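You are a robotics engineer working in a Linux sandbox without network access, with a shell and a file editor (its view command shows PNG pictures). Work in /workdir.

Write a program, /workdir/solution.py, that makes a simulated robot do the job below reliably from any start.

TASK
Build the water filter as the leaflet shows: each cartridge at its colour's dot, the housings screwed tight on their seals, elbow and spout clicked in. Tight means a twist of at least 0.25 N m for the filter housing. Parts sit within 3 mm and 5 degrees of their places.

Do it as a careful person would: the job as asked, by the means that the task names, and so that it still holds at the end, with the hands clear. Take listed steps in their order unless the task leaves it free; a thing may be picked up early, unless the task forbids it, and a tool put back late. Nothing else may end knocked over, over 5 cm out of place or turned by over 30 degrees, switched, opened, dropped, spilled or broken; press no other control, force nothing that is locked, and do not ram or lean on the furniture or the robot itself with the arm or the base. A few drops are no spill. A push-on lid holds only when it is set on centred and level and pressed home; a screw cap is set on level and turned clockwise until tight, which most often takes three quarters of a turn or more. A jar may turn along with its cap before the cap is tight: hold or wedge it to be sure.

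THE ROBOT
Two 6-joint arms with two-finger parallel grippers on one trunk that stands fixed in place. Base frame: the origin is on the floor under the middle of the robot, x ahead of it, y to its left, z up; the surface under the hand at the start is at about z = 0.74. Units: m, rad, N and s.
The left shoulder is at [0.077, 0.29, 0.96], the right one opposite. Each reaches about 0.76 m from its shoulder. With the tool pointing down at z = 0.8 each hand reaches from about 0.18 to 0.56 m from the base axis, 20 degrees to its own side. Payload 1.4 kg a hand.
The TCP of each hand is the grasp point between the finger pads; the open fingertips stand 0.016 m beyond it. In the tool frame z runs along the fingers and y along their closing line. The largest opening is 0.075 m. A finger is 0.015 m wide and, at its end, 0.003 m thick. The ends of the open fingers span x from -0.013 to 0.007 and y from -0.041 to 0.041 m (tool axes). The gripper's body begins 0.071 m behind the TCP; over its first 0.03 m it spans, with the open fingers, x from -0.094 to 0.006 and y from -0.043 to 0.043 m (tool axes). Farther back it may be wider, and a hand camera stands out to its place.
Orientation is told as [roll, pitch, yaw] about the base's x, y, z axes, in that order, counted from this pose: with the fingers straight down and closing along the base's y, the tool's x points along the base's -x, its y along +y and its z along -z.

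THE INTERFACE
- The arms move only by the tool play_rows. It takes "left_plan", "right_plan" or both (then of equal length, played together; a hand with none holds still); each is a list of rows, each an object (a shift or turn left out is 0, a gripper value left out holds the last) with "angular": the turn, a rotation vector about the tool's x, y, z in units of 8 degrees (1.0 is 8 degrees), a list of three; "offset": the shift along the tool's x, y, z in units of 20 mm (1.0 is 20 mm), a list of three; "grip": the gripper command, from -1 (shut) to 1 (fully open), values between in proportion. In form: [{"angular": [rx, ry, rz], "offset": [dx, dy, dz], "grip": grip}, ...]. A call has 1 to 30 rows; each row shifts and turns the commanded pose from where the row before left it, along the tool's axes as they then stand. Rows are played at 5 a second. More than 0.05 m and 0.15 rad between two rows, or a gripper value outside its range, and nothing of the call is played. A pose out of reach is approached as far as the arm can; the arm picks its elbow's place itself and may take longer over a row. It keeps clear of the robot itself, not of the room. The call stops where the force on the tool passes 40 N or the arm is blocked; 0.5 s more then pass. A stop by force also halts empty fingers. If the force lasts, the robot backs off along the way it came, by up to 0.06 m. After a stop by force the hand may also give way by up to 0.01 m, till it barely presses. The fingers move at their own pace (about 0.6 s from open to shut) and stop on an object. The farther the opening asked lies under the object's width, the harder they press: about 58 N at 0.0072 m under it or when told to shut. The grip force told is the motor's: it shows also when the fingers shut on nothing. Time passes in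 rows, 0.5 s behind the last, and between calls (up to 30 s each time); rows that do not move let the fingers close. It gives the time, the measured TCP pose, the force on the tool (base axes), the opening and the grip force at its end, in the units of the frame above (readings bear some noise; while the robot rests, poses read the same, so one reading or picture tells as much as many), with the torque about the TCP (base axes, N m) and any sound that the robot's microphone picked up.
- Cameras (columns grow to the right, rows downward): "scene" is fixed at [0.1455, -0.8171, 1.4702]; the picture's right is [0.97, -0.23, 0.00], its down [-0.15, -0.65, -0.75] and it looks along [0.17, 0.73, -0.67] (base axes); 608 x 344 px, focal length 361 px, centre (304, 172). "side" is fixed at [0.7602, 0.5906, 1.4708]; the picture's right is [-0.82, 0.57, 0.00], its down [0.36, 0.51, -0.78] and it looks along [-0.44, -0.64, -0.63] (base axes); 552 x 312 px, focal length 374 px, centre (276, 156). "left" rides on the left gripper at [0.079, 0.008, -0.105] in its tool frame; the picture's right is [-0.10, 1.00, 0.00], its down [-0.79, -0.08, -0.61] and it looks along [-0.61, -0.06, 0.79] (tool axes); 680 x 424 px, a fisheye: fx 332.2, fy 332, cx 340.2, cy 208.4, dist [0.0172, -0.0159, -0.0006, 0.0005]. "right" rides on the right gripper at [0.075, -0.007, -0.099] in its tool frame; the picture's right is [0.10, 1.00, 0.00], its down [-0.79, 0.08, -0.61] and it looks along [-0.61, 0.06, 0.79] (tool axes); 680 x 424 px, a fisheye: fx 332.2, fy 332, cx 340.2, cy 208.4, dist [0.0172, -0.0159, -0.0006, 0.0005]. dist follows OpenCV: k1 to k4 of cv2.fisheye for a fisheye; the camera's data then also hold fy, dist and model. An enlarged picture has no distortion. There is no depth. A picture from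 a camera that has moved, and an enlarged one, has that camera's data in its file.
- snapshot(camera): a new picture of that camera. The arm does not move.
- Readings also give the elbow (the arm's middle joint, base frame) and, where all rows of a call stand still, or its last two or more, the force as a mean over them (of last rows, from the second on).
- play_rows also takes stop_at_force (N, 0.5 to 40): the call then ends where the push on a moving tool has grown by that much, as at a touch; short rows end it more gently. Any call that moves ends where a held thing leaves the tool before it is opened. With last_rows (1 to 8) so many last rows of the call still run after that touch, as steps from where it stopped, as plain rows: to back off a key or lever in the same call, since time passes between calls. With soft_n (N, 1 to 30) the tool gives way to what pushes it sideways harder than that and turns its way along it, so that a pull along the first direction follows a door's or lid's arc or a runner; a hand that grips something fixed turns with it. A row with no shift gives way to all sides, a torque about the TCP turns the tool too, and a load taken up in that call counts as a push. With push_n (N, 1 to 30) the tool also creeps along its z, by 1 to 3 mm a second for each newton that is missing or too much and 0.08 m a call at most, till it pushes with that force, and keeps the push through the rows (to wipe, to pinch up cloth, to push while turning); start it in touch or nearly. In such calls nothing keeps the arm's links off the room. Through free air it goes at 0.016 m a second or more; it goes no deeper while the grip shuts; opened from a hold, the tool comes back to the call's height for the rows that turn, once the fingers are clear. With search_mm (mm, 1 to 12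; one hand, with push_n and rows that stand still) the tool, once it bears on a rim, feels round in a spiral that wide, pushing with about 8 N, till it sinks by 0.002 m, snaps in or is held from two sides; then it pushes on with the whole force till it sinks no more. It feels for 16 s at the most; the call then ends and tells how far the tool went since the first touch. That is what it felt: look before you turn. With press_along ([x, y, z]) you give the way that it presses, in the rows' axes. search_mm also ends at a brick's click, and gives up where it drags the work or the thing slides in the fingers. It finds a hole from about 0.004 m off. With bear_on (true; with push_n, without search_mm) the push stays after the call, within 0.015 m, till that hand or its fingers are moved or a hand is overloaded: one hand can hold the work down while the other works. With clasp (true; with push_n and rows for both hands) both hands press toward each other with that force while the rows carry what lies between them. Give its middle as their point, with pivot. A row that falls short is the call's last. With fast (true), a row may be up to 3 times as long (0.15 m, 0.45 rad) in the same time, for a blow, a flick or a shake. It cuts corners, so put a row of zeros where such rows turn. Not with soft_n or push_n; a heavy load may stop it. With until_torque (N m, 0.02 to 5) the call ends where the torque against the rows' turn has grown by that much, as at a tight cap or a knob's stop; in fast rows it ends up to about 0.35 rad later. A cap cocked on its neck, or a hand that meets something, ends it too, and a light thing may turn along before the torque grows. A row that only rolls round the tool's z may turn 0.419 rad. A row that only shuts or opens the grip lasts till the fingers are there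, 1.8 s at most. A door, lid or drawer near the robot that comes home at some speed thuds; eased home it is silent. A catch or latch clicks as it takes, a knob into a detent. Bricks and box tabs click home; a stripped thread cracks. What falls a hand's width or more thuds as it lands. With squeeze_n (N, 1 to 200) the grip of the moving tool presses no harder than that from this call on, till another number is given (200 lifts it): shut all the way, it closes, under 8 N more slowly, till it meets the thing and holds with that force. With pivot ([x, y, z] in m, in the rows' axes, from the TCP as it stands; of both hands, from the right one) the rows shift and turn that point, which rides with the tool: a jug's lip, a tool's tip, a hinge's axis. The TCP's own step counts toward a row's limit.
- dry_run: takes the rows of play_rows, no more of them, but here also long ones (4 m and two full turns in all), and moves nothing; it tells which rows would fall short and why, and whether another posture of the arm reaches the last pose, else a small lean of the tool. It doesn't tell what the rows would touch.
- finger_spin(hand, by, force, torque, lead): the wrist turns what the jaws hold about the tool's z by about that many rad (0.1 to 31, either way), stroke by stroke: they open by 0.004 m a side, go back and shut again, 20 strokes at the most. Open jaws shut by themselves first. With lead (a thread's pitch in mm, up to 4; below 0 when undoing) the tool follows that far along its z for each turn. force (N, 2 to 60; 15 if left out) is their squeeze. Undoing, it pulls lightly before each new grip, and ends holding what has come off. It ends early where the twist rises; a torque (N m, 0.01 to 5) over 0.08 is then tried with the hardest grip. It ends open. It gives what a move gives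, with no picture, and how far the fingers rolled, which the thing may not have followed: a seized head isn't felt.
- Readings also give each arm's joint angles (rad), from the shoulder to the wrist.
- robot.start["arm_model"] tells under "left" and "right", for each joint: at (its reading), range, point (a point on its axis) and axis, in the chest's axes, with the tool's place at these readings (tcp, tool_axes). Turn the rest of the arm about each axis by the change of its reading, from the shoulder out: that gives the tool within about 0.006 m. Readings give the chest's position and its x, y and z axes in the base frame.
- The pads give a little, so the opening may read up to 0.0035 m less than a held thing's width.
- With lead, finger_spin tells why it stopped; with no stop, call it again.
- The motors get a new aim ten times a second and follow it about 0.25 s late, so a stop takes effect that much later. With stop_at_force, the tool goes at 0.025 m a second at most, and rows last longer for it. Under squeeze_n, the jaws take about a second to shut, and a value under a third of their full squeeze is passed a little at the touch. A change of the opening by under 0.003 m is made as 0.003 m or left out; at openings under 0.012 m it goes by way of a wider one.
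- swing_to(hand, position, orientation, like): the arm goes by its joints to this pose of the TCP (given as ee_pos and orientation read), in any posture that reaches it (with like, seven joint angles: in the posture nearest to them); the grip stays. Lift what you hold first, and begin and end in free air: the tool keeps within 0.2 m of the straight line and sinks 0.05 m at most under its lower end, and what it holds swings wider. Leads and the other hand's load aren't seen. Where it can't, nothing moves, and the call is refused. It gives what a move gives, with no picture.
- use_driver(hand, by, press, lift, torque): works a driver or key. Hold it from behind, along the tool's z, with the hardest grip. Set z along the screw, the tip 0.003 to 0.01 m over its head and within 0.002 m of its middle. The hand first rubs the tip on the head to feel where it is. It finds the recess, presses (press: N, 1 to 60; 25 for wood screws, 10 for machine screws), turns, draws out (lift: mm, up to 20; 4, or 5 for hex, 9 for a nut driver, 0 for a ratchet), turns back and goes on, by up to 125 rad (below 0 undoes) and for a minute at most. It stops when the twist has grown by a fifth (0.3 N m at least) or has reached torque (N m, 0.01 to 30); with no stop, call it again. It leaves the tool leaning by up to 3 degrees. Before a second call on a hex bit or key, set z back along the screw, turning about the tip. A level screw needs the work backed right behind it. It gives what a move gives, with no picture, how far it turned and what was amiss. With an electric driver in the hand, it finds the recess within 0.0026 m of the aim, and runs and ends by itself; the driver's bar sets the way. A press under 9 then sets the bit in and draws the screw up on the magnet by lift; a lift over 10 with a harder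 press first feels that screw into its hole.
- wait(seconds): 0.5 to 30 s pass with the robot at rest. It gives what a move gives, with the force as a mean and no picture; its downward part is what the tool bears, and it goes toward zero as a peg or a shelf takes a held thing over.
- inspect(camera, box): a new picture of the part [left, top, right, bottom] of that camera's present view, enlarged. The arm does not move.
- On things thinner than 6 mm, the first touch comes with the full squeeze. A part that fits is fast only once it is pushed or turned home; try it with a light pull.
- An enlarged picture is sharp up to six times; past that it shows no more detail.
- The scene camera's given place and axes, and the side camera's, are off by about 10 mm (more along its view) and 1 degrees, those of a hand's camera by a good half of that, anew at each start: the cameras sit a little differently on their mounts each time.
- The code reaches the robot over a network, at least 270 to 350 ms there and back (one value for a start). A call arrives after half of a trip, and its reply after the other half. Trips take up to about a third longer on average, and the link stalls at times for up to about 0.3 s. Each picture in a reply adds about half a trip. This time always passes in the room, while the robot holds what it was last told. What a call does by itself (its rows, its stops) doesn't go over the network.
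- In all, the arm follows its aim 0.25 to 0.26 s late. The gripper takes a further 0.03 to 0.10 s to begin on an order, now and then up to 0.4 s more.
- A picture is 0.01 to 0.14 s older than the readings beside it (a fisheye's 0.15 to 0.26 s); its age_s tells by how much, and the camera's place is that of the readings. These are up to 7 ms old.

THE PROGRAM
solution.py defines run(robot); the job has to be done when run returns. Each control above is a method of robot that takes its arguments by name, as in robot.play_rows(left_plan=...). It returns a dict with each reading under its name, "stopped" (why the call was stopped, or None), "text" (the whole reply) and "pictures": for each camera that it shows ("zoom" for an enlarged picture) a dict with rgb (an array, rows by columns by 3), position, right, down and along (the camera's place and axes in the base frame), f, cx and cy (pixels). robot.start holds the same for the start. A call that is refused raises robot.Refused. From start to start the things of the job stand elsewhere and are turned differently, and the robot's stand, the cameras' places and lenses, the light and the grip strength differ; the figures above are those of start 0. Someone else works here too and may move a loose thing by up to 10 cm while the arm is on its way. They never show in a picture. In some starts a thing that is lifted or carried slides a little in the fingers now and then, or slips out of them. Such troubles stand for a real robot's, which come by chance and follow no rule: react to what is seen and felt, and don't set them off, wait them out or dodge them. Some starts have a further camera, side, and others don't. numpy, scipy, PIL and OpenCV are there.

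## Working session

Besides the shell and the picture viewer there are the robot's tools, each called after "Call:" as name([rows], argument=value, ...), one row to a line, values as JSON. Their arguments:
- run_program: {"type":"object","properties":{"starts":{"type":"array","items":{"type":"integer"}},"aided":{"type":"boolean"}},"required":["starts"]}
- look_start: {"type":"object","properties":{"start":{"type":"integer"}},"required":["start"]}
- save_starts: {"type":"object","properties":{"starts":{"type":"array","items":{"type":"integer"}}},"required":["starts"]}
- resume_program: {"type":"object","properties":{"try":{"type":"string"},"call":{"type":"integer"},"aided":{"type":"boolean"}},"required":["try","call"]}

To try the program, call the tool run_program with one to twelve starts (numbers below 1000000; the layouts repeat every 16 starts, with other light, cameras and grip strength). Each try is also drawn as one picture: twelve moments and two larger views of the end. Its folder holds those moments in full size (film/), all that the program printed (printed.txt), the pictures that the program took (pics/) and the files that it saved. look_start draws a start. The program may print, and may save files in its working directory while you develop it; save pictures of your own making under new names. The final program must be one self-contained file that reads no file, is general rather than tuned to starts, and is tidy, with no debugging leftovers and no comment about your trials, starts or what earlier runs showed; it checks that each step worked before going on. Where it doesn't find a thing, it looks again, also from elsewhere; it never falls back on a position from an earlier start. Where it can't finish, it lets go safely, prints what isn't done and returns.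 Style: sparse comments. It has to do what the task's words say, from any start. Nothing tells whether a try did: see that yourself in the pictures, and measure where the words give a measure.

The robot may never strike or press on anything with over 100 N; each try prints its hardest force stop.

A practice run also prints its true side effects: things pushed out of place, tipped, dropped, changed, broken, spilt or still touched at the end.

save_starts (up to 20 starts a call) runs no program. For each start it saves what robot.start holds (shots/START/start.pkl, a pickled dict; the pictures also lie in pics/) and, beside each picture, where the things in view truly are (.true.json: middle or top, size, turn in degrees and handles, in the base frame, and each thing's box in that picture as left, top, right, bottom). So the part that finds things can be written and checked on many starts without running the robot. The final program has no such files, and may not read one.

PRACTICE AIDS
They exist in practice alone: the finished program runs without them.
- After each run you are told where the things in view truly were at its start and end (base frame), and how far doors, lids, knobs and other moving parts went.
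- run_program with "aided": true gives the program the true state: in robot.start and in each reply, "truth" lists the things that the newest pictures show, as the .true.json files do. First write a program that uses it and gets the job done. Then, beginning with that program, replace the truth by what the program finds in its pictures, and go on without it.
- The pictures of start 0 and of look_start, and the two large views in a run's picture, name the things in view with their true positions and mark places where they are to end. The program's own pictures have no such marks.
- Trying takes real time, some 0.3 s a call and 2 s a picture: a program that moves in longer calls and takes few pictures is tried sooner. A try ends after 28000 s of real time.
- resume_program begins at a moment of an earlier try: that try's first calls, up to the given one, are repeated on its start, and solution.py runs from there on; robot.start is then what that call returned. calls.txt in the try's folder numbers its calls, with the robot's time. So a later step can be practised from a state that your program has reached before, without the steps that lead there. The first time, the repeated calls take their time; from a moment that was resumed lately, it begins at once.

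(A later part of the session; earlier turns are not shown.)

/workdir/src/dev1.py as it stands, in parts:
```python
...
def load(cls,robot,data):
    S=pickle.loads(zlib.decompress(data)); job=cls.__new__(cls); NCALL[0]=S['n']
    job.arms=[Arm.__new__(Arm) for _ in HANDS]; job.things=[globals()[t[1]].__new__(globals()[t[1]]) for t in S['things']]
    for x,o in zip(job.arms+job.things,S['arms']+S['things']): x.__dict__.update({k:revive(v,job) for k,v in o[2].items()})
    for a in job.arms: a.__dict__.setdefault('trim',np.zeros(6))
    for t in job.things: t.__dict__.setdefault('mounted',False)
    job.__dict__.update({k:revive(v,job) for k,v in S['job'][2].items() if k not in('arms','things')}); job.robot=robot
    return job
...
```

Call:
run_program(starts=[49,50,54,60,62,55,57,59,61,64,67,68], aided=true)

```text
start 49: the program ran to its end; ended at 1543 s after 745 calls; force stops 0; side effects: none; picture: runs/049_start49/film.png
truly, at the start (base frame, m): water filter base middle [0.469, 0.025, 0.77], turned 131.0 degrees; red seal middle [0.258, 0.098, 0.751], turned -91.0 degrees; white filter cartridge middle [0.223, -0.382, 0.789], turned 133.0 degrees; red seal middle [0.256, 0.008, 0.751], turned -91.0 degrees; black filter cartridge middle [0.316, -0.201, 0.789], turned 120.0 degrees; red seal middle [0.255, -0.082, 0.751], turned -91.0 degrees; green filter cartridge middle [0.31, -0.397, 0.789], turned -3.0 degrees; filter housing middle [0.241, 0.23, 0.769], turned -35.0 degrees; filter housing middle [0.273, 0.408, 0.769], turned 39.0 degrees; filter housing middle [0.485, 0.29, 0.769], turned 146.0 degrees; swan-neck spout middle [0.493, -0.259, 0.747], turned -86.0 degrees; blue inlet elbow middle [0.407, -0.403, 0.748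], turned -104.0 degrees; wooden rest middle [0.256, 0.008, 0.744], turned -91.0 degrees; tall plate hoop middle [0.39, -0.812, 0.798], turned -90.0 degrees; leaflet middle [0.745, 0.02, 0.873], turned -91.0 degrees; low plate hoop middle [0.39, -0.847, 0.782], turned -90.0 degrees
truly, at the end (base frame, m): water filter base middle [0.468, 0.026, 0.77], turned 131.0 degrees; red seal middle [0.402, 0.089, 0.772], turned -57.0 degrees; white filter cartridge middle [0.522, -0.049, 0.835], turned 3.0 degrees; red seal middle [0.522, -0.049, 0.772], turned 24.0 degrees; black filter cartridge middle [0.462, 0.021, 0.835], turned -150.0 degrees; red seal middle [0.462, 0.021, 0.772], turned -142.0 degrees; green filter cartridge middle [0.402, 0.09, 0.835], turned -83.0 degrees; filter housing middle [0.522, -0.049, 0.832], turned -137.0 degrees; filter housing middle [0.402, 0.09, 0.832], turned 105.0 degrees; filter housing middle [0.462, 0.021, 0.832], turned -166.0 degrees; swan-neck spout middle [0.336, 0.168, 0.865], turned 130.0 degrees; blue inlet elbow middle [0.567, -0.1, 0.794], turned 135.0 degrees

start 50: the program ran to its end; ended at 1872 s after 893 calls; force stops 0; side effects: none; picture: runs/049_start50/film.png
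truly, at the start (base frame, m): water filter base middle [0.49, -0.016, 0.77], turned -90.0 degrees; red seal middle [0.259, -0.004, 0.751], turned -95.0 degrees; white filter cartridge middle [0.249, -0.478, 0.789], turned 151.0 degrees; red seal middle [0.252, -0.094, 0.751], turned -95.0 degrees; black filter cartridge middle [0.237, -0.276, 0.789], turned 157.0 degrees; red seal middle [0.245, -0.183, 0.751], turned -95.0 degrees; green filter cartridge middle [0.391, -0.497, 0.789], turned -150.0 degrees; filter housing middle [0.199, 0.168, 0.769], turned 90.0 degrees; filter housing middle [0.233, 0.315, 0.798], turned -80.0 degrees; filter housing middle [0.343, 0.156, 0.769], turned -180.0 degrees; swan-neck spout middle [0.477, -0.286, 0.747], turned -89.0 degrees; blue inlet elbow middle [0.444, -0.38, 0.748], turned -62.0 degrees; wooden rest middle [0.252, -0.094, 0.744], turned -95.0 degrees
truly, at the end (base frame, m): water filter base middle [0.489, -0.016, 0.77], turned -89.0 degrees; red seal middle [0.496, 0.076, 0.772], turned -34.0 degrees; white filter cartridge middle [0.496, 0.076, 0.835], turned -49.0 degrees; red seal middle [0.497, -0.015, 0.772], turned -140.0 degrees; black filter cartridge middle [0.497, -0.016, 0.835], turned -173.0 degrees; red seal middle [0.499, -0.108, 0.772], turned -141.0 degrees; green filter cartridge middle [0.498, -0.108, 0.835], turned 160.0 degrees; filter housing middle [0.498, -0.108, 0.832], turned 144.0 degrees; filter housing middle [0.497, -0.016, 0.832], turned -176.0 degrees; filter housing middle [0.496, 0.076, 0.832], turned -179.0 degrees; swan-neck spout middle [0.499, -0.21, 0.865], turned -89.0 degrees; blue inlet elbow middle [0.495, 0.144, 0.794], turned -88.0 degrees

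start 54: the program ran to its end; ended at 1835 s after 910 calls; force stops 0; side effects: none; picture: runs/049_start54/film.png
truly, at the start (base frame, m): water filter base middle [0.511, 0.074, 0.77], turned -82.0 degrees; red seal middle [0.383, 0.145, 0.751], turned -100.0 degrees; white filter cartridge middle [0.418, -0.188, 0.789], turned -137.0 degrees; red seal middle [0.368, 0.056, 0.751], turned -100.0 degrees; black filter cartridge middle [0.328, -0.134, 0.789], turned -133.0 degrees; red seal middle [0.353, -0.033, 0.751], turned -100.0 degrees; green filter cartridge middle [0.396, -0.277, 0.789], turned 11.0 degrees; filter housing middle [0.33, 0.276, 0.769], turned -31.0 degrees; filter housing middle [0.528, 0.512, 0.769], turned -101.0 degrees; filter housing middle [0.58, 0.372, 0.769], turned -162.0 degrees; swan-neck spout middle [0.583, -0.199, 0.747], turned -97.0 degrees; blue inlet elbow middle [0.589, -0.302, 0.748], turned -116.0 degrees; wooden rest middle [0.368, 0.056, 0.744], turned -100.0 degrees
truly, at the end (base frame, m): water filter base middle [0.511, 0.074, 0.77], turned -82.0 degrees; red seal middle [0.507, 0.166, 0.772], turned -45.0 degrees; white filter cartridge middle [0.507, 0.166, 0.835], turned -60.0 degrees; red seal middle [0.52, 0.076, 0.772], turned -25.0 degrees; black filter cartridge middle [0.52, 0.075, 0.835], turned -26.0 degrees; red seal middle [0.532, -0.015, 0.772], turned -111.0 degrees; green filter cartridge middle [0.532, -0.016, 0.835], turned 68.0 degrees; filter housing middle [0.532, -0.016, 0.832], turned -147.0 degrees; filter housing middle [0.519, 0.075, 0.832], turned -159.0 degrees; filter housing middle [0.506, 0.167, 0.832], turned 91.0 degrees; swan-neck spout middle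 [0.547, -0.116, 0.865], turned -80.0 degrees; blue inlet elbow middle [0.497, 0.234, 0.794], turned -81.0 degrees

start 60: the program ran to its end; ended at 1741 s after 848 calls; force stops 0; side effects: none; picture: runs/049_start60/film.png
truly, at the start (base frame, m): water filter base middle [0.557, -0.085, 0.77], turned 122.0 degrees; red seal middle [0.322, 0.006, 0.751], turned -92.0 degrees; white filter cartridge middle [0.362, -0.434, 0.789], turned 83.0 degrees; red seal middle [0.32, -0.083, 0.751], turned -92.0 degrees; black filter cartridge middle [0.407, -0.347, 0.789], turned -158.0 degrees; red seal middle [0.317, -0.173, 0.751], turned -92.0 degrees; green filter cartridge middle [0.442, -0.523, 0.789], turned 98.0 degrees; filter housing middle [0.328, 0.12, 0.769], turned -38.0 degrees; filter housing middle [0.553, 0.259, 0.769], turned -19.0 degrees; filter housing middle [0.483, 0.152, 0.769], turned 8.0 degrees; swan-neck spout middle [0.593, -0.335, 0.747], turned -91.0 degrees; blue inlet elbow middle [0.667, -0.423, 0.748], turned -78.0 degrees; wooden rest middle [0.32, -0.083, 0.744], turned -92.0 degrees
truly, at the end (base frame, m): water filter base middle [0.557, -0.084, 0.77], turned 122.0 degrees; red seal middle [0.501, -0.011, 0.772], turned 26.0 degrees; white filter cartridge middle [0.599, -0.166, 0.835], turned 44.0 degrees; red seal middle [0.551, -0.088, 0.772], turned 21.0 degrees; black filter cartridge middle [0.55, -0.089, 0.835], turned -42.0 degrees; red seal middle [0.599, -0.166, 0.772], turned 180.0 degrees; green filter cartridge middle [0.501, -0.011, 0.835], turned 74.0 degrees; filter housing middle [0.599, -0.166, 0.832], turned -155.0 degrees; filter housing middle [0.501, -0.01, 0.832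], turned 86.0 degrees; filter housing middle [0.55, -0.088, 0.832], turned -175.0 degrees; swan-neck spout middle [0.447, 0.076, 0.865], turned 121.0 degrees; blue inlet elbow middle [0.635, -0.224, 0.794], turned 124.0 degrees

start 62: the program ran to its end; ended at 1871 s after 821 calls; force stops 0; side effects: none; picture: runs/049_start62/film.png
truly, at the start (base frame, m): water filter base middle [0.469, -0.017, 0.77], turned 119.0 degrees; red seal middle [0.25, 0.01, 0.751], turned -92.0 degrees; white filter cartridge middle [0.318, -0.269, 0.789], turned -72.0 degrees; red seal middle [0.246, -0.08, 0.751], turned -92.0 degrees; black filter cartridge middle [0.245, -0.259, 0.789], turned 75.0 degrees; red seal middle [0.243, -0.17, 0.751], turned -92.0 degrees; green filter cartridge middle [0.486, -0.511, 0.789], turned -166.0 degrees; filter housing middle [0.276, 0.254, 0.769], turned 163.0 degrees; filter housing middle [0.411, 0.375, 0.769], turned -164.0 degrees; filter housing middle [0.506, 0.237, 0.769], turned -35.0 degrees; swan-neck spout middle [0.506, -0.319, 0.747], turned -88.0 degrees; blue inlet elbow middle [0.312, -0.363, 0.748], turned -83.0 degrees; wooden rest middle [0.246, -0.08, 0.744], turned -92.0 degrees
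truly, at the end (base frame, m): water filter base middle [0.298, -0.028, 0.775], turned 132.0 degrees; red seal middle [0.231, 0.036, 0.78], turned -37.0 degrees; white filter cartridge middle [0.356, -0.103, 0.838], turned -6.0 degrees; red seal middle [0.355, -0.102, 0.775], turned 29.0 degrees; black filter cartridge middle [0.295, -0.034, 0.84], turned 170.0 degrees; red seal middle [0.292, -0.033, 0.777], turned -131.0 degrees; green filter cartridge middle [0.234, 0.034, 0.843], turned -159.0 degrees; filter housing middle [0.356, -0.102, 0.835], turned -34.0 degrees; filter housing middle [0.233, 0.035, 0.84], turned -126.0 degrees; filter housing middle [0.295, -0.034, 0.838], turned -175.0 degrees; swan-neck spout middle [0.367, 0.277, 0.747], turned -149.0 degrees; blue inlet elbow middle [0.4, -0.153, 0.795], turned 132.0 degrees

start 55: the program ran to its end; ended at 1480 s after 682 calls; force stops 0; side effects: none; picture: runs/049_start55/film.png
truly, at the start (base frame, m): water filter base middle [0.427, -0.038, 0.77], turned -88.0 degrees; red seal middle [0.316, 0.05, 0.751], turned -90.0 degrees; white filter cartridge middle [0.295, -0.341, 0.789], turned -26.0 degrees; red seal middle [0.317, -0.04, 0.751], turned -90.0 degrees; black filter cartridge middle [0.278, -0.258, 0.789], turned -157.0 degrees; red seal middle [0.318, -0.13, 0.751], turned -90.0 degrees; green filter cartridge middle [0.289, -0.489, 0.789], turned 156.0 degrees; filter housing middle [0.285, 0.245, 0.769], turned 138.0 degrees; filter housing middle [0.345, 0.356, 0.769], turned 2.0 degrees; filter housing middle [0.48, 0.213, 0.769], turned -139.0 degrees; swan-neck spout middle [0.468, -0.314, 0.747], turned -84.0 degrees; blue inlet elbow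 middle [0.555, -0.424, 0.748], turned -56.0 degrees; wooden rest middle [0.317, -0.04, 0.744], turned -90.0 degrees
truly, at the end (base frame, m): water filter base middle [0.426, -0.038, 0.77], turned -88.0 degrees; red seal middle [0.432, 0.054, 0.772], turned -57.0 degrees; white filter cartridge middle [0.431, 0.054, 0.835], turned 55.0 degrees; red seal middle [0.435, -0.037, 0.772], turned -105.0 degrees; black filter cartridge middle [0.434, -0.038, 0.835], turned -145.0 degrees; red seal middle [0.436, -0.13, 0.772], turned -115.0 degrees; green filter cartridge middle [0.436, -0.129, 0.835], turned -152.0 degrees; filter housing middle [0.434, -0.038, 0.832], turned 165.0 degrees; filter housing middle [0.437, -0.13, 0.832], turned 164.0 degrees; filter housing middle [0.432, 0.054, 0.832], turned 75.0 degrees; swan-neck spout middle [0.44, -0.232, 0.865], turned -89.0 degrees; blue inlet elbow middle [0.43, 0.122, 0.794], turned -89.0 degrees

start 57: the program ran to its end; ended at 1599 s after 753 calls; force stops 0; side effects: none; picture: runs/049_start57/film.png
truly, at the start (base frame, m): water filter base middle [0.459, 0.173, 0.77], turned 76.0 degrees; red seal middle [0.298, 0.161, 0.751], turned -95.0 degrees; white filter cartridge middle [0.339, -0.282, 0.789], turned -66.0 degrees; red seal middle [0.291, 0.071, 0.751], turned -95.0 degrees; black filter cartridge middle [0.322, -0.158, 0.789], turned -53.0 degrees; red seal middle [0.284, -0.018, 0.751], turned -95.0 degrees; green filter cartridge middle [0.421, -0.283, 0.789], turned -155.0 degrees; filter housing middle [0.295, 0.347, 0.769], turned 104.0 degrees; filter housing middle [0.297, 0.518, 0.769], turned -83.0 degrees; filter housing middle [0.483, 0.506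, 0.769], turned 47.0 degrees; swan-neck spout middle [0.528, -0.142, 0.747], turned -75.0 degrees; blue inlet elbow middle [0.58, -0.255, 0.748], turned -102.0 degrees; wooden rest middle [0.291, 0.071, 0.744], turned -95.0 degrees; tall plate hoop middle [0.44, -0.712, 0.798], turned -90.0 degrees; low plate hoop middle [0.44, -0.747, 0.782], turned -90.0 degrees; tall plate hoop middle [0.44, -0.78, 0.798], turned -90.0 degrees
truly, at the end (base frame, m): water filter base middle [0.459, 0.173, 0.77], turned 76.0 degrees; red seal middle [0.472, 0.265, 0.772], turned -24.0 degrees; white filter cartridge middle [0.429, 0.086, 0.835], turned -81.0 degrees; red seal middle [0.452, 0.175, 0.772], turned -166.0 degrees; black filter cartridge middle [0.451, 0.175, 0.835], turned 84.0 degrees; red seal middle [0.428, 0.085, 0.772], turned 170.0 degrees; green filter cartridge middle [0.473, 0.264, 0.835], turned -147.0 degrees; filter housing middle [0.473, 0.264, 0.832], turned -141.0 degrees; filter housing middle [0.429, 0.086, 0.832], turned -141.0 degrees; filter housing middle [0.451, 0.175, 0.832], turned 140.0 degrees; swan-neck spout middle [0.499, 0.363, 0.865], turned 75.0 degrees; blue inlet elbow middle [0.413, 0.02, 0.794], turned 76.0 degrees; tall plate hoop middle [0.44, -0.712, 0.798], turned -90.0 degrees; low plate hoop middle [0.44, -0.747, 0.782], turned -90.0 degrees

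start 59: the program ran to its end; ended at 1520 s after 740 calls; force stops 0; side effects: none; picture: runs/049_start59/film.png
truly, at the start (base frame, m): water filter base middle [0.557, 0.096, 0.77], turned 91.0 degrees; red seal middle [0.265, 0.168, 0.751], turned -63.0 degrees; white filter cartridge middle [0.322, -0.278, 0.789], turned -138.0 degrees; red seal middle [0.306, 0.088, 0.751], turned -63.0 degrees; black filter cartridge middle [0.32, -0.138, 0.789], turned -153.0 degrees; red seal middle [0.347, 0.008, 0.751], turned -63.0 degrees; green filter cartridge middle [0.416, -0.382, 0.789], turned 91.0 degrees; filter housing middle [0.258, 0.289, 0.769], turned -139.0 degrees; filter housing middle [0.44, 0.453, 0.769], turned -37.0 degrees; filter housing middle [0.437, 0.306, 0.769], turned -93.0 degrees; swan-neck spout middle [0.504, -0.178, 0.747], turned -96.0 degrees; blue inlet elbow middle [0.392, -0.291, 0.748], turned -68.0 degrees; wooden rest middle [0.306, 0.088, 0.744], turned -63.0 degrees
truly, at the end (base frame, m): water filter base middle [0.557, 0.096, 0.77], turned 91.0 degrees; red seal middle [0.55, 0.096, 0.772], turned -31.0 degrees; white filter cartridge middle [0.552, 0.004, 0.835], turned -74.0 degrees; red seal middle [0.547, 0.188, 0.772], turned -30.0 degrees; black filter cartridge middle [0.549, 0.096, 0.835], turned -41.0 degrees; red seal middle [0.552, 0.004, 0.772], turned -169.0 degrees; green filter cartridge middle [0.547, 0.188, 0.835], turned -167.0 degrees; filter housing middle [0.547, 0.188, 0.832], turned 104.0 degrees; filter housing middle [0.551, 0.004, 0.832], turned 163.0 degrees; filter housing middle [0.549, 0.096, 0.832], turned 175.0 degrees; swan-neck spout middle [0.544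, 0.29, 0.865], turned 91.0 degrees; blue inlet elbow middle [0.553, -0.064, 0.794], turned 91.0 degrees; tall plate hoop middle [0.39, -0.762, 0.798], turned -90.0 degrees

start 61: the program ran to its end; ended at 1518 s after 716 calls; force stops 0; side effects: none; picture: runs/049_start61/film.png
truly, at the start (base frame, m): water filter base middle [0.478, -0.017, 0.77], turned -108.0 degrees; red seal middle [0.288, 0.068, 0.751], turned -86.0 degrees; white filter cartridge middle [0.313, -0.195, 0.789], turned 117.0 degrees; red seal middle [0.295, -0.022, 0.751], turned -86.0 degrees; black filter cartridge middle [0.263, -0.275, 0.789], turned -1.0 degrees; red seal middle [0.302, -0.112, 0.751], turned -86.0 degrees; green filter cartridge middle [0.435, -0.508, 0.789], turned 172.0 degrees; filter housing middle [0.289, 0.207, 0.769], turned -152.0 degrees; filter housing middle [0.38, 0.387, 0.769], turned 148.0 degrees; filter housing middle [0.583, 0.237, 0.769], turned 169.0 degrees; swan-neck spout middle [0.506, -0.289, 0.747], turned -89.0 degrees; blue inlet elbow middle [0.522, -0.425, 0.748], turned -89.0 degrees; wooden rest middle [0.295, -0.022, 0.744], turned -86.0 degrees
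truly, at the end (base frame, m): water filter base middle [0.477, -0.017, 0.77], turned -108.0 degrees; red seal middle [0.513, 0.068, 0.772], turned -43.0 degrees; white filter cartridge middle [0.513, 0.068, 0.835], turned -141.0 degrees; red seal middle [0.458, -0.107, 0.772], turned -8.0 degrees; black filter cartridge middle [0.485, -0.019, 0.835], turned 72.0 degrees; red seal middle [0.486, -0.02, 0.772], turned -132.0 degrees; green filter cartridge middle [0.457, -0.107, 0.835], turned -36.0 degrees; filter housing middle [0.457, -0.107, 0.832], turned -176.0 degrees; filter housing middle [0.485, -0.02, 0.832], turned 96.0 degrees; filter housing middle [0.513, 0.068, 0.832], turned 76.0 degrees; swan-neck spout middle [0.426, -0.205, 0.865], turned -107.0 degrees; blue inlet elbow middle [0.535, 0.132, 0.794], turned -109.0 degrees

start 64: the program ran to its end; ended at 1700 s after 834 calls; force stops 0; side effects: none; picture: runs/049_start64/film.png
truly, at the start (base frame, m): water filter base middle [0.56, 0.073, 0.77], turned -94.0 degrees; red seal middle [0.22, 0.035, 0.751], turned -86.0 degrees; white filter cartridge middle [0.27, -0.461, 0.789], turned 1.0 degrees; red seal middle [0.227, -0.054, 0.751], turned -86.0 degrees; black filter cartridge middle [0.313, -0.314, 0.789], turned 12.0 degrees; red seal middle [0.234, -0.144, 0.751], turned -86.0 degrees; green filter cartridge middle [0.337, -0.447, 0.789], turned 48.0 degrees; filter housing middle [0.292, 0.15, 0.769], turned -91.0 degrees; filter housing middle [0.327, 0.36, 0.769], turned 28.0 degrees; filter housing middle [0.426, 0.126, 0.769], turned 106.0 degrees; swan-neck spout middle [0.487, -0.237, 0.747], turned -93.0 degrees; blue inlet elbow middle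 [0.434, -0.491, 0.748], turned -124.0 degrees; wooden rest middle [0.227, -0.054, 0.744], turned -86.0 degrees
truly, at the end (base frame, m): water filter base middle [0.56, 0.073, 0.77], turned -94.0 degrees; red seal middle [0.575, 0.164, 0.772], turned -15.0 degrees; white filter cartridge middle [0.575, 0.165, 0.835], turned -43.0 degrees; red seal middle [0.567, 0.073, 0.772], turned 147.0 degrees; black filter cartridge middle [0.568, 0.073, 0.835], turned 27.0 degrees; red seal middle [0.561, -0.019, 0.772], turned -163.0 degrees; green filter cartridge middle [0.562, -0.018, 0.835], turned 174.0 degrees; filter housing middle [0.568, 0.073, 0.832], turned 178.0 degrees; filter housing middle [0.561, -0.019, 0.832], turned 167.0 degrees; filter housing middle [0.574, 0.165, 0.832], turned 79.0 degrees; swan-neck spout middle [0.553, -0.121, 0.865], turned -95.0 degrees; blue inlet elbow middle [0.58, 0.232, 0.794], turned -97.0 degrees

start 67: the program ran to its end; ended at 1601 s after 722 calls; force stops 0; side effects: none; picture: runs/049_start67/film.png
truly, at the start (base frame, m): water filter base middle [0.467, 0.0, 0.77], turned 59.0 degrees; red seal middle [0.234, 0.078, 0.751], turned -84.0 degrees; white filter cartridge middle [0.291, -0.294, 0.789], turned -8.0 degrees; red seal middle [0.244, -0.012, 0.751], turned -84.0 degrees; black filter cartridge middle [0.252, -0.196, 0.789], turned 57.0 degrees; red seal middle [0.254, -0.101, 0.751], turned -84.0 degrees; green filter cartridge middle [0.366, -0.345, 0.789], turned -101.0 degrees; filter housing middle [0.251, 0.244, 0.769], turned -170.0 degrees; filter housing middle [0.314, 0.374, 0.769], turned -14.0 degrees; filter housing middle [0.471, 0.264, 0.769], turned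 -92.0 degrees; swan-neck spout middle [0.455, -0.247, 0.747], turned -90.0 degrees; blue inlet elbow middle [0.56, -0.38, 0.748], turned -123.0 degrees; wooden rest middle [0.244, -0.012, 0.744], turned -84.0 degrees; leaflet middle [0.721, -0.001, 0.873], turned -91.0 degrees
truly, at the end (base frame, m): water filter base middle [0.467, 0.0, 0.77], turned 59.0 degrees; red seal middle [0.508, 0.082, 0.772], turned -37.0 degrees; white filter cartridge middle [0.412, -0.075, 0.835], turned 51.0 degrees; red seal middle [0.461, 0.003, 0.772], turned -43.0 degrees; black filter cartridge middle [0.46, 0.004, 0.835], turned 155.0 degrees; red seal middle [0.412, -0.075, 0.772], turned -119.0 degrees; green filter cartridge middle [0.507, 0.083, 0.835], turned 18.0 degrees; filter housing middle [0.46, 0.004, 0.832], turned -88.0 degrees; filter housing middle [0.508, 0.082, 0.832], turned 102.0 degrees; filter housing middle [0.412, -0.075, 0.832], turned 151.0 degrees; swan-neck spout middle [0.561, 0.17, 0.865], turned 58.0 degrees; blue inlet elbow middle [0.377, -0.133, 0.794], turned 59.0 degrees

start 68: the program ran to its end; ended at 1516 s after 712 calls; force stops 0; side effects: none; picture: runs/049_start68/film.png
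truly, at the start (base frame, m): water filter base middle [0.491, 0.054, 0.77], turned -89.0 degrees; red seal middle [0.36, 0.074, 0.751], turned -90.0 degrees; white filter cartridge middle [0.456, -0.34, 0.789], turned 118.0 degrees; red seal middle [0.36, -0.016, 0.751], turned -90.0 degrees; black filter cartridge middle [0.372, -0.185, 0.789], turned -150.0 degrees; red seal middle [0.36, -0.106, 0.751], turned -90.0 degrees; green filter cartridge middle [0.357, -0.326, 0.789], turned 12.0 degrees; filter housing middle [0.356, 0.335, 0.769], turned 27.0 degrees; filter housing middle [0.505, 0.492, 0.769], turned 94.0 degrees; filter housing middle [0.508, 0.314, 0.769], turned 20.0 degrees; swan-neck spout middle [0.558, -0.195, 0.747], turned -94.0 degrees; blue inlet elbow middle [0.569, -0.308, 0.748], turned -119.0 degrees; wooden rest middle [0.36, -0.016, 0.744], turned -90.0 degrees; leaflet middle [0.718, 0.142, 0.873], turned -91.0 degrees
truly, at the end (base frame, m): water filter base middle [0.491, 0.054, 0.77], turned -89.0 degrees; red seal middle [0.498, 0.146, 0.772], turned -37.0 degrees; white filter cartridge middle [0.498, 0.146, 0.835], turned -121.0 degrees; red seal middle [0.5, 0.054, 0.772], turned 166.0 degrees; black filter cartridge middle [0.5, 0.054, 0.835], turned -129.0 degrees; red seal middle [0.502, -0.038, 0.772], turned -139.0 degrees; green filter cartridge middle [0.502, -0.038, 0.835], turned 73.0 degrees; filter housing middle [0.498, 0.146, 0.832], turned 124.0 degrees; filter housing middle [0.499, 0.054, 0.832], turned 178.0 degrees; filter housing middle [0.501, -0.038, 0.832], turned -176.0 degrees; swan-neck spout middle [0.504, -0.14, 0.865], turned -88.0 degrees; blue inlet elbow middle [0.496, 0.214, 0.794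], turned -88.0 degrees
```

```bash
cd /workdir; ls runs/049_start62 | grep -v "^f[0-9]\|^ck"; grep -H "TROUBLE\|STOPPED\|missing\|close " runs/049_start*/note.txt | cut -c10-170; cat tmp/n.sh
```

```text
calls.txt
film
film.png
log.pkl
note.txt
pics
printed.txt
solution.py
start49/note.txt:[43] close wooden rest 1 [0.248 0.004 0.74 ]
start49/note.txt:[360] STOPPED stopped in row 5 (left hand): the torque grew by the amount asked; the commanded pose is now the measured one
start49/note.txt:[481] STOPPED stopped in row 6 (right hand): the torque grew by the amount asked; the commanded pose is now the measured one
start49/note.txt:[571] STOPPED stopped in row 5 (left hand): the torque grew by the amount asked; the commanded pose is now the measured one
start50/note.txt:[51] close housing 0.34 [0.2394 0.3149 0.857 ]
start50/note.txt:[51] close wooden rest 1 [ 0.2567 -0.0946  0.74  ]
start50/note.txt:[51] missing ['housing']
start50/note.txt:[79] close housing 0.41 [0.2389 0.3141 0.857 ]
start50/note.txt:[84] close housing 0.09 [ 0.1892 -0.703   0.7694]
start50/note.txt:[84] missing ['housing']
start50/note.txt:[473] STOPPED stopped in row 3 (right hand): the torque grew by the amount asked; the commanded pose is now the measured one
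start50/note.txt:[575] STOPPED stopped in row 5 (left hand): the torque grew by the amount asked; the commanded pose is now the measured one
start50/note.txt:[582] TROUBLE fit_housing Short('the left arm fell short') 
start50/note.txt:[590] STOPPED stopped in row 4 (left hand): the torque grew by the amount asked; the commanded pose is now the measured one
start50/note.txt:[597] TROUBLE fit_housing Short('the left arm fell short') 
start50/note.txt:[605] STOPPED stopped in row 4 (left hand): the torque grew by the amount asked; the commanded pose is now the measured one
start50/note.txt:[612] TROUBLE fit_housing Short('the left arm fell short') 
start50/note.txt:[620] STOPPED stopped in row 5 (left hand): the torque grew by the amount asked; the commanded pose is now the measured one
start50/note.txt:[627] TROUBLE fit_housing Short('the left arm fell short') 
start50/note.txt:[635] STOPPED stopped in row 4 (left hand): the torque grew by the amount asked; the commanded pose is now the measured one
start50/note.txt:[728] STOPPED stopped in row 4 (right hand): the torque grew by the amount asked; the commanded pose is now the measured one
start50/note.txt:[864] TROUBLE plug_in Trouble('the spout did not snap in') 
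start54/note.txt:[42] close wooden rest 1 [0.3651 0.0509 0.74  ]
start54/note.txt:[265] TROUBLE fit_housing Short('the left arm fell short') 
start54/note.txt:[363] STOPPED stopped in row 5 (left hand): the torque grew by the amount asked; the commanded pose is now the measured one
start54/note.txt:[454] STOPPED stopped in row 5 (left hand): the torque grew by the amount asked; the commanded pose is now the measured one
start54/note.txt:[470] TROUBLE fit_housing Lost('the housing is not where it was') 
start54/note.txt:[616] STOPPED stopped in row 7 (right hand): the torque grew by the amount asked; the commanded pose is now the measured one
start54/note.txt:[742] TROUBLE plug_in Trouble('the spout did not snap in') 
start54/note.txt:[767] TROUBLE plug_in Trouble('the spout did not snap in') 
start54/note.txt:[795] TROUBLE plug_in Lost('the spout is not where it was') 
start54/note.txt:[822] close spout 0.68 [ 0.5518 -0.3236  0.7479]
start54/note.txt:[882] TROUBLE plug_in Trouble('the spout did not snap in') 
start55/note.txt:[46] close wooden rest 1 [ 0.316  -0.0411  0.74  ]
start55/note.txt:[344] STOPPED stopped in row 5 (right hand): the torque grew by the amount asked; the commanded pose is now the measured one
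start55/note.txt:[432] STOPPED stopped in row 6 (left hand): the torque grew by the amount asked; the commanded pose is now the measured one
start55/note.txt:[526] STOPPED stopped in row 7 (right hand): the torque grew by the amount asked; the commanded pose is now the measured one
start55/note.txt:[654] TROUBLE plug_in Trouble('the spout did not snap in') 
start57/note.txt:[37] close wooden rest 1 [0.2814 0.0714 0.74  ]
start57/note.txt:[427] STOPPED stopped in row 6 (left hand): the torque grew by the amount asked; the commanded pose is now the measured one
start57/note.txt:[515] STOPPED stopped in row 4 (left hand): the torque grew by the amount asked; the commanded pose is now the measured one
start57/note.txt:[526] STOPPED stopped in row 3 (left hand): the torque grew by the amount asked; the commanded pose is now the measured one
start57/note.txt:[618] STOPPED stopped in row 5 (left hand): the torque grew by the amount asked; the commanded pose is now the measured one
start59/note.txt:[359] STOPPED stopped in row 4 (left hand): the torque grew by the amount asked; the commanded pose is now the measured one
start59/note.txt:[487] STOPPED stopped in row 7 (right hand): the torque grew by the amount asked; the commanded pose is now the measured one
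start59/note.txt:[596] STOPPED stopped in row 7 (left hand): the torque grew by the amount asked; the commanded pose is now the measured one
start60/note.txt:[55] close wooden rest 1 [ 0.317  -0.0865  0.74  ]
start60/note.txt:[404] STOPPED stopped in row 7 (right hand): the torque grew by the amount asked; the commanded pose is now the measured one
start60/note.txt:[538] STOPPED stopped in row 5 (right hand): the torque grew by the amount asked; the commanded pose is now the measured one
start60/note.txt:[672] STOPPED stopped in row 7 (right hand): the torque grew by the amount asked; the commanded pose is now the measured one
start60/note.txt:[808] TROUBLE plug_in Trouble('the spout did not go down on its seat') 
start61/note.txt:[46] close leaflet 1 [ 0.6504 -0.03    0.74  ]
start61/note.txt:[50] close housing 0.61 [0.4244 0.3595 0.7694]
start61/note.txt:[50] close wooden rest 1 [ 0.2922 -0.0216  0.74  ]
start61/note.txt:[363] STOPPED stopped in row 5 (right hand): the torque grew by the amount asked; the commanded pose is now the measured one
start61/note.txt:[556] STOPPED stopped in row 4 (right hand): the torque grew by the amount asked; the commanded pose is now the measured one
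start61/note.txt:[619] TROUBLE plug_in Trouble('the elbow did not go down on its seat') 
start62/note.txt:[44] close wooden rest 1 [ 0.2457 -0.0784  0.74  ]
start62/note.txt:[351] STOPPED stopped in row 5 (right hand): the torque grew by the amount asked; the commanded pose is now the measured one
start62/note.txt:[457] STOPPED stopped in row 7 (right hand): the torque grew by the amount asked; the commanded pose is now the measured one
start62/note.txt:[550] STOPPED stopped in row 6 (left hand): the torque grew by the amount asked; the commanded pose is now the measured one
start62/note.txt:[720] TROUBLE plug_in Lost('the base is not where it was') 
start62/note.txt:[741] close wooden rest 1 [ 0.2358 -0.089   0.74  ]
start62/note.txt:[745] TROUBLE plug_in Lost('the base is not where it was') 
start62/note.txt:[765] missing ['wooden rest']
start62/note.txt:[787] missing ['wooden rest']
start62/note.txt:[810] close wooden rest 1 [ 0.2302 -0.1859  0.74  ]
start64/note.txt:[56] close spout 0.65 [ 0.3861 -0.192   0.7479]
start64/note.txt:[56] close wooden rest 1 [ 0.2207 -0.0703  0.74  ]
start64/note.txt:[451] STOPPED stopped in row 5 (left hand): the torque grew by the amount asked; the commanded pose is now the measured one
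start64/note.txt:[573] STOPPED stopped in row 6 (left hand): the torque grew by the amount asked; the commanded pose is now the measured one
start64/note.txt:[809] TROUBLE plug_in Trouble('the spout did not snap in') 
start67/note.txt:[50] close wooden rest 1 [0.2463 0.0021 0.74  ]
start67/note.txt:[350] STOPPED stopped in row 7 (left hand): the torque grew by the amount asked; the commanded pose is now the measured one
start67/note.txt:[444] STOPPED stopped in row 6 (right hand): the torque grew by the amount asked; the commanded pose is now the measured one
start67/note.txt:[541] STOPPED stopped in row 6 (left hand): the torque grew by the amount asked; the commanded pose is now the measured one
start67/note.txt:[557] TROUBLE plug_in Lost('the elbow is not where it was') 
start67/note.txt:[646] STOPPED stopped in row 3 (right hand): the held thing left the tool; the commanded pose is now the measured one
start67/note.txt:[646] TROUBLE plug_in Lost('the spout slipped out of the fingers') 
start68/note.txt:[38] close wooden rest 1 [ 0.3526 -0.0178  0.74  ]
start68/note.txt:[368] STOPPED stopped in row 6 (left hand): the torque grew by the amount asked; the commanded pose is now the measured one
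start68/note.txt:[456] STOPPED stopped in row 6 (left hand): the torque grew by the amount asked; the commanded pose is now the measured one
start68/note.txt:[575] STOPPED stopped in row 4 (right hand): the torque grew by the amount asked; the commanded pose is now the measured one
#!/bin/sh
# n.sh run from to [width]
grep -vE "\] (base|sink)" runs/$1/note.txt | awk -F'[][]' -v a=$2 -v b=$3 '$2>=a && $2<=b' | sed -E 's/ +/ /g; s/([0-9]\.[0-9]{2})[0-9]+/\1/g' | cut -c1-${4:-170}
```

```bash
cd /workdir && sh tmp/n.sh 049_start62 630 760 150; cat tmp/tr.py; python tmp/tr.py 049_start62 base 660 722 | tail -20; grep -n "^7[01][0-9]\|^69[0-9]" runs/049_start62/calls.txt | cut -c1-110
```

```text
[635] on base elbow [0.8, 0.8, 0.8, 0.8, 0.35, 0.42] 91 [-151.90 7.99 30.35 -1.67 6.09 3134.82]
[636] DONE elbow [('blue inlet elb', [-159.4, 9.5, 54.0], 118.0, [0.03, 0.01, 0.04])]
[636] CHECKPOINT
[639] pick spout right 0.66 [ 1.75 -1.12 0. ]
[644] seize [ 0.30 -0.08 1.49 3.59 1.40 0.56] 0.01 0.01
[646] gauge spout 0.75 84 [ -0.95 0.13 -0.55 -4.62 -22.75 3.76] [ 0. 0. 0. 0. 0. 0. 0. -0. 0.]
[646] hand over spout right
[650] gauge spout 0.89 85 [ 0.32 -0.03 0.64 -0.36 -2.52 -5.30] [ 0. 0. 0. -0. -0. -0. -0. 0. -0.]
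[653] gauge spout 0.67 192 [-0.14 -0.06 -0.67 3.04 16.86 2.81] [ 0. 0. 0. -0.12 1.04 -1.65 -1.76 4.08 -1.50]
[659] seize [ 0.47 1.06 0.08 -2.68 1.40 -4.26] 0.01 0.01
[662] gauge first 0.27 109
[662] gauge spout 0.35 109 [ -0.53 0.57 15.50 -50.18 179.17 -0.68] [ 0. 0. 0. -0. -0. 0. -0. -0. -0.]
[665] gauge first 0.29 262
[665] gauge spout 0.33 237 [ -5.85 -0.33 -16.11 20.15 -22.37 12.82] [ 0. 0. 0. 0.04 -0.20 0.08 0.01 -0.30 0.33 ]
[672] gauge spout 0.71 72 [-4.93 0.45 -0.17 11.96 12.57 7.18] [ 0.13 -0.87 -0.03 0.47 0.19 -0.96 0.35 -0.00 0.02]
[676] gauge spout 0.65 57 [ 0.05 -0.27 -0.37 -3.14 -1.83 1.01] [-0.09 0.63 1.09 0.23 0.35 0.31 0.08 -0.68 0.14]
[684] left 2.2
[684] strength 16.93 23.22
[685] snap 6.0 [ 0. 0. -1.] [-0.18 -0.59 1.15 -4.05 -8.54 -2.05] [-1.4 1.5 2.5]
[686] snap 8.0 [ 0. 0. -1.] [-0.41 -0.55 0.98 -4.47 -5.19 -1.48] [ 1. -3.4 7.1]
[687] snap 10.0 [ 0. 0. -1.] [-0.01 -0.67 1.10 -4.75 -6.75 -1.03] [ 0.2 -1. 8.2]
[688] snap 12.0 [ 0. 0. -1.] [ 0.72 -0.58 0.97 -4.10 -8.13 -1.59] [ 0.4 -0.1 9.5]
[689] snap 14.0 [ 0. 0. -1.] [ 0.29 -0.78 1.08 -2.48 -2.12 -2.96 ] [ 1. -4.4 9.4]
[690] snap 16.0 [ 0. 0. -1.] [-0.05 -0.73 1.64 -4.55 -5.73 -1.91] [-2.3 2.9 18.7]
[691] snap 18.0 [ 0.1 0. -1. ] [ 0.18 -1.29 1.54 -5.12 -6.22 -0.20] [-1.7 0. 20.3]
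[692] snap 20.0 [ 0.2 0. -1. ] [ 0.02 -1.68 1.33 -6.55 -4.37 0.52] [-4.4 -1.4 21.2]
[693] snap 22.0 [ 0.3 0. -1. ] [ 0.76 -1.79 0.41 -4.41 -6.14 2.36] [-5.5 -2.1 18.4]
[694] SOUND heard: snap ['stopped', 'text', 'time_s', 'chest position', 'chest axes', 'heard', 'truth', 'pictures']
[694] snap 23.2 [ 0.3 0. -1. ] [ 0.75 -2.96 -2.48 -10.35 -7.60 -2.81] [-4. -6.6 16.3]
[700] on base spout [0.37, 0.41, 0.39, 0.43, 0.35, 0.43] 165 [151.98 8.02 30.96 5.73 -4.86 220.07]
[702] on base spout [0.36, 0.36, 0.35, 0.35, 0.34, 0.39] 241 [151.97 8.02 31.20 -7.93 -13.20 386.91]
[704] SOUND heard: pop, thud ['stopped', 'text', 'time_s', 'chest position', 'chest axes', 'heard', 'truth', 'pictures']
[708] aim 0.45 126 [ 0.15 1.63 -0.10 7.49 3.40 -4.30]
[713] seize [-0.06 -0.53 -0.95 2.86 -4.79 -0.27] 0.01 0.01
[720] TROUBLE plug_in Lost('the base is not where it was') 
[725] SOUND heard: thud, thud ['stopped', 'text', 'time_s', 'chest position', 'chest axes', 'heard', 'truth', 'pictures']
[741] look over wooden rest 0.4 [ 0.03 8.30 0. 0. 0. -1.76]
[741] close wooden rest 1 [ 0.23 -0.08 0.74 ]
[745] TROUBLE plug_in Lost('the base is not where it was') 
import pickle,sys,numpy as np
run,name,a,b=sys.argv[1],sys.argv[2],int(sys.argv[3]),int(sys.argv[4])
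last=None
for l in pickle.load(open('runs/'+run+'/log.pkl','rb')):
    if a<=l['n']<=b and l['name'] in('inspect','snapshot'):
        t=[(np.round(np.array(x['centre'])*1e3).astype(int).tolist(),x.get('yaw')) for x in l['r'].get('truth') or [] if name in x['name']]
        if t and t!=last: print(l['n'],l['k'].get('camera'),t); last=t
662 left [([470, -17, 770], 119.0)]
698 left [([459, -19, 770], 122.0)]
702 right [([458, -20, 771], 122.0)]
708 left [([302, -30, 775], 131.0)]
720 right [([301, -29, 775], 132.0)]
690:690 1505.2 s play_rows
691:691 1506.6 s play_rows
692:692 1508.0 s play_rows
693:693 1509.2 s play_rows
694:694 1511.3 s play_rows
695:695 1512.7 s play_rows
696:696 1514.0 s play_rows
697:697 1515.8 s play_rows
698:698 1516.2 s inspect
699:699 1518.5 s play_rows
700:700 1518.9 s inspect
701:701 1525.9 s play_rows
702:702 1526.2 s inspect
703:703 1536.3 s play_rows
704:704 1543.3 s play_rows
705:705 1546.6 s play_rows
706:706 1547.7 s play_rows
707:707 1551.6 s play_rows
708:708 1552.0 s inspect
709:709 1553.5 s play_rows
710:710 1555.3 s play_rows
711:711 1557.0 s play_rows
712:712 1558.7 s play_rows
713:713 1561.1 s play_rows
714:714 1562.6 s play_rows
715:715 1564.3 s play_rows
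716:716 1565.5 s play_rows
717:717 1566.8 s play_rows
718:718 1567.2 s inspect
719:719 1572.0 s play_rows
```

```bash
cd /workdir && python tmp/tr.py 049_start62 spout 640 722; ls runs/049_start62/f6[5-9]* runs/049_start62/f70* | xargs -n1 basename | tr '\n' ' '; cat tmp/hs.py; python tmp/hs.py 300 2 049_start62/f653_gauge.jpg 049_start62/f665_gauge.jpg 049_start62/f672_gauge.jpg 049_start62/f676_gauge.jpg 049_start62/f700_onbase.jpg 049_start62/f702_onbase.jpg
```

```text
646 right [([506, -320, 772], -87.0)]
650 right [([496, 124, 1157], 11.0)]
652 right [([496, 125, 1157], 11.0)]
662 left [([495, 151, 1109], 77.0)]
665 right [([504, 172, 1111], 78.0)]
670 left [([347, 93, 883], -156.0)]
672 right [([347, 94, 883], -156.0)]
674 left [([349, 97, 887], -156.0)]
698 left [([335, 87, 866], -153.0)]
702 right [([335, 86, 866], -152.0)]
708 left [([431, 183, 925], -141.0)]
718 left [([442, 149, 901], 160.0)]
720 right [([442, 150, 902], -129.0)]
f650_gauge.jpg f653_gauge.jpg f662_gauge.jpg f665_gauge.jpg f672_gauge.jpg f676_gauge.jpg f700_onbase.jpg f702_onbase.jpg f708_aim.jpg import cv2,numpy as np,sys
H=int(sys.argv[1]); cols=int(sys.argv[2]); ims=[]
for f in sys.argv[3:]:
    im=cv2.imread(f if f.startswith('/') or f.startswith('tmp') else '/workdir/runs/'+f)
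    if im.shape[0]==680 and im.shape[1]%680==0: ims+=np.hsplit(im,im.shape[1]//680)
    else: ims.append(im)
ims=[cv2.resize(i,(int(i.shape[1]*H/i.shape[0]),H),interpolation=cv2.INTER_AREA) for i in ims]
rows=[np.hstack(ims[i:i+cols]) for i in range(0,len(ims),cols)]; W=max(r.shape[1] for r in rows)
cv2.imwrite('/workdir/tmp/m.png',np.vstack([cv2.copyMakeBorder(r,0,0,0,W-r.shape[1],0) for r in rows]))
```

View /workdir/tmp/m.png

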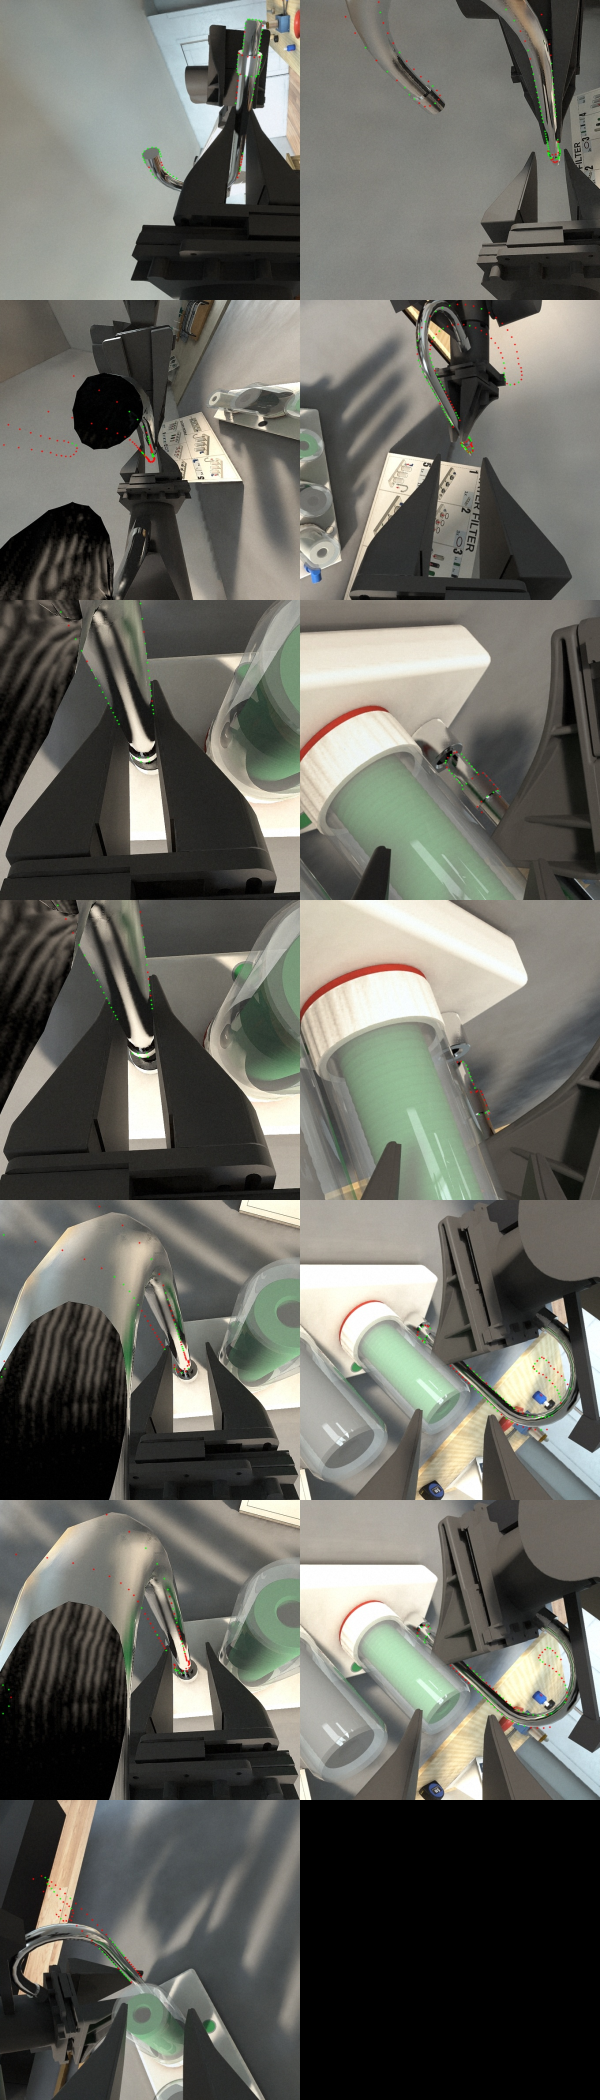

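```bash
cd /workdir && python tmp/hs.py 560 2 049_start62/f653_gauge.jpg 049_start62/f662_gauge.jpg 049_start62/f650_gauge.jpg; python - <<'EOF'
import pickle,numpy as np
for l in pickle.load(open('/workdir/runs/049_start62/log.pkl','rb')):
    if 652<=l['n']<=662:
        r=l['r']; print(l['n'],l['name'],l['k'],*[(r.get(h+'_ee_pos'),r.get(h+'_gripper_width'),r.get(h+'_force')) for h in('left','right')] if 'left_ee_pos' in r else '',[t for t in r.get('truth') or [] if 'spout' in t['name']] if l['name']=='inspect' else '')
EOF
```

```text
652 inspect {'camera': 'right', 'box': [58, 44, 438, 424]} [{'name': 'swan-neck spout', 'centre': [0.496, 0.125, 1.157], 'size': [0.099, 0.015, 0.189], 'yaw': 11.0, 'tilt': 77, 'foot_top_z': [1.087, 1.227]}]
653 inspect {'camera': 'left', 'box': [43, 0, 423, 380]} [{'name': 'swan-neck spout', 'centre': [0.496, 0.125, 1.157], 'size': [0.099, 0.015, 0.189], 'yaw': 11.0, 'tilt': 77, 'foot_top_z': [1.087, 1.227]}]
654 play_rows {'left_plan': 2} ([0.5176, 0.1508, 1.1035], 0.0277, [-5.5, 0.0, -0.7]) ([0.5098, 0.12, 1.1245], 0.011, [1.0, -0.5, 0.6]) 
655 play_rows {'left_plan': 5} ([0.5313, 0.127, 1.102], 0.0277, [-6.1, 1.4, -0.2]) ([0.5098, 0.1201, 1.1243], 0.011, [-0.3, -0.4, 1.2]) 
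656 play_rows {'left_plan': 4} ([0.532, 0.127, 1.105], 0.0277, [-6.0, 1.0, -0.9]) ([0.5097, 0.1201, 1.1241], 0.011, [0.3, 0.8, 1.4]) 
657 play_rows {'left_plan': 4} ([0.5327, 0.1276, 1.0998], 0.0277, [-9.4, 1.1, -0.7]) ([0.5098, 0.12, 1.1239], 0.011, [1.1, 0.6, 1.2]) 
658 play_rows {'left_plan': 4} ([0.5318, 0.1261, 1.1002], 0.0277, [-4.9, 1.2, -0.2]) ([0.5097, 0.1202, 1.1238], 0.011, [-0.4, -0.2, 1.4]) 
659 play_rows {'left_plan': 1, 'squeeze_n': 40} ([0.5327, 0.1259, 1.0995], 0.0147, [-5.0, 0.3, -0.2]) ([0.5097, 0.1202, 1.1231], 0.0108, [-0.4, -0.6, 1.6]) 
660 play_rows {'right_plan': 1, 'squeeze_n': 200} ([0.5329, 0.1258, 1.0995], 0.0253, [-1.9, 1.3, -0.2]) ([0.5098, 0.1201, 1.1231], 0.0213, [-0.2, -1.3, 1.1]) 
661 play_rows {'right_plan': 4} ([0.5262, 0.107, 1.0999], 0.0253, [-2.9, -7.1, 0.5]) ([0.5046, 0.0938, 1.1233], 0.0211, [5.9, 10.8, -0.4]) 
662 inspect {'camera': 'left', 'box': [8, 0, 388, 380]} [{'name': 'swan-neck spout', 'centre': [0.495, 0.151, 1.109], 'size': [0.099, 0.015, 0.189], 'yaw': 77.0, 'tilt': 77, 'foot_top_z': [1.079, 1.14]}]
```

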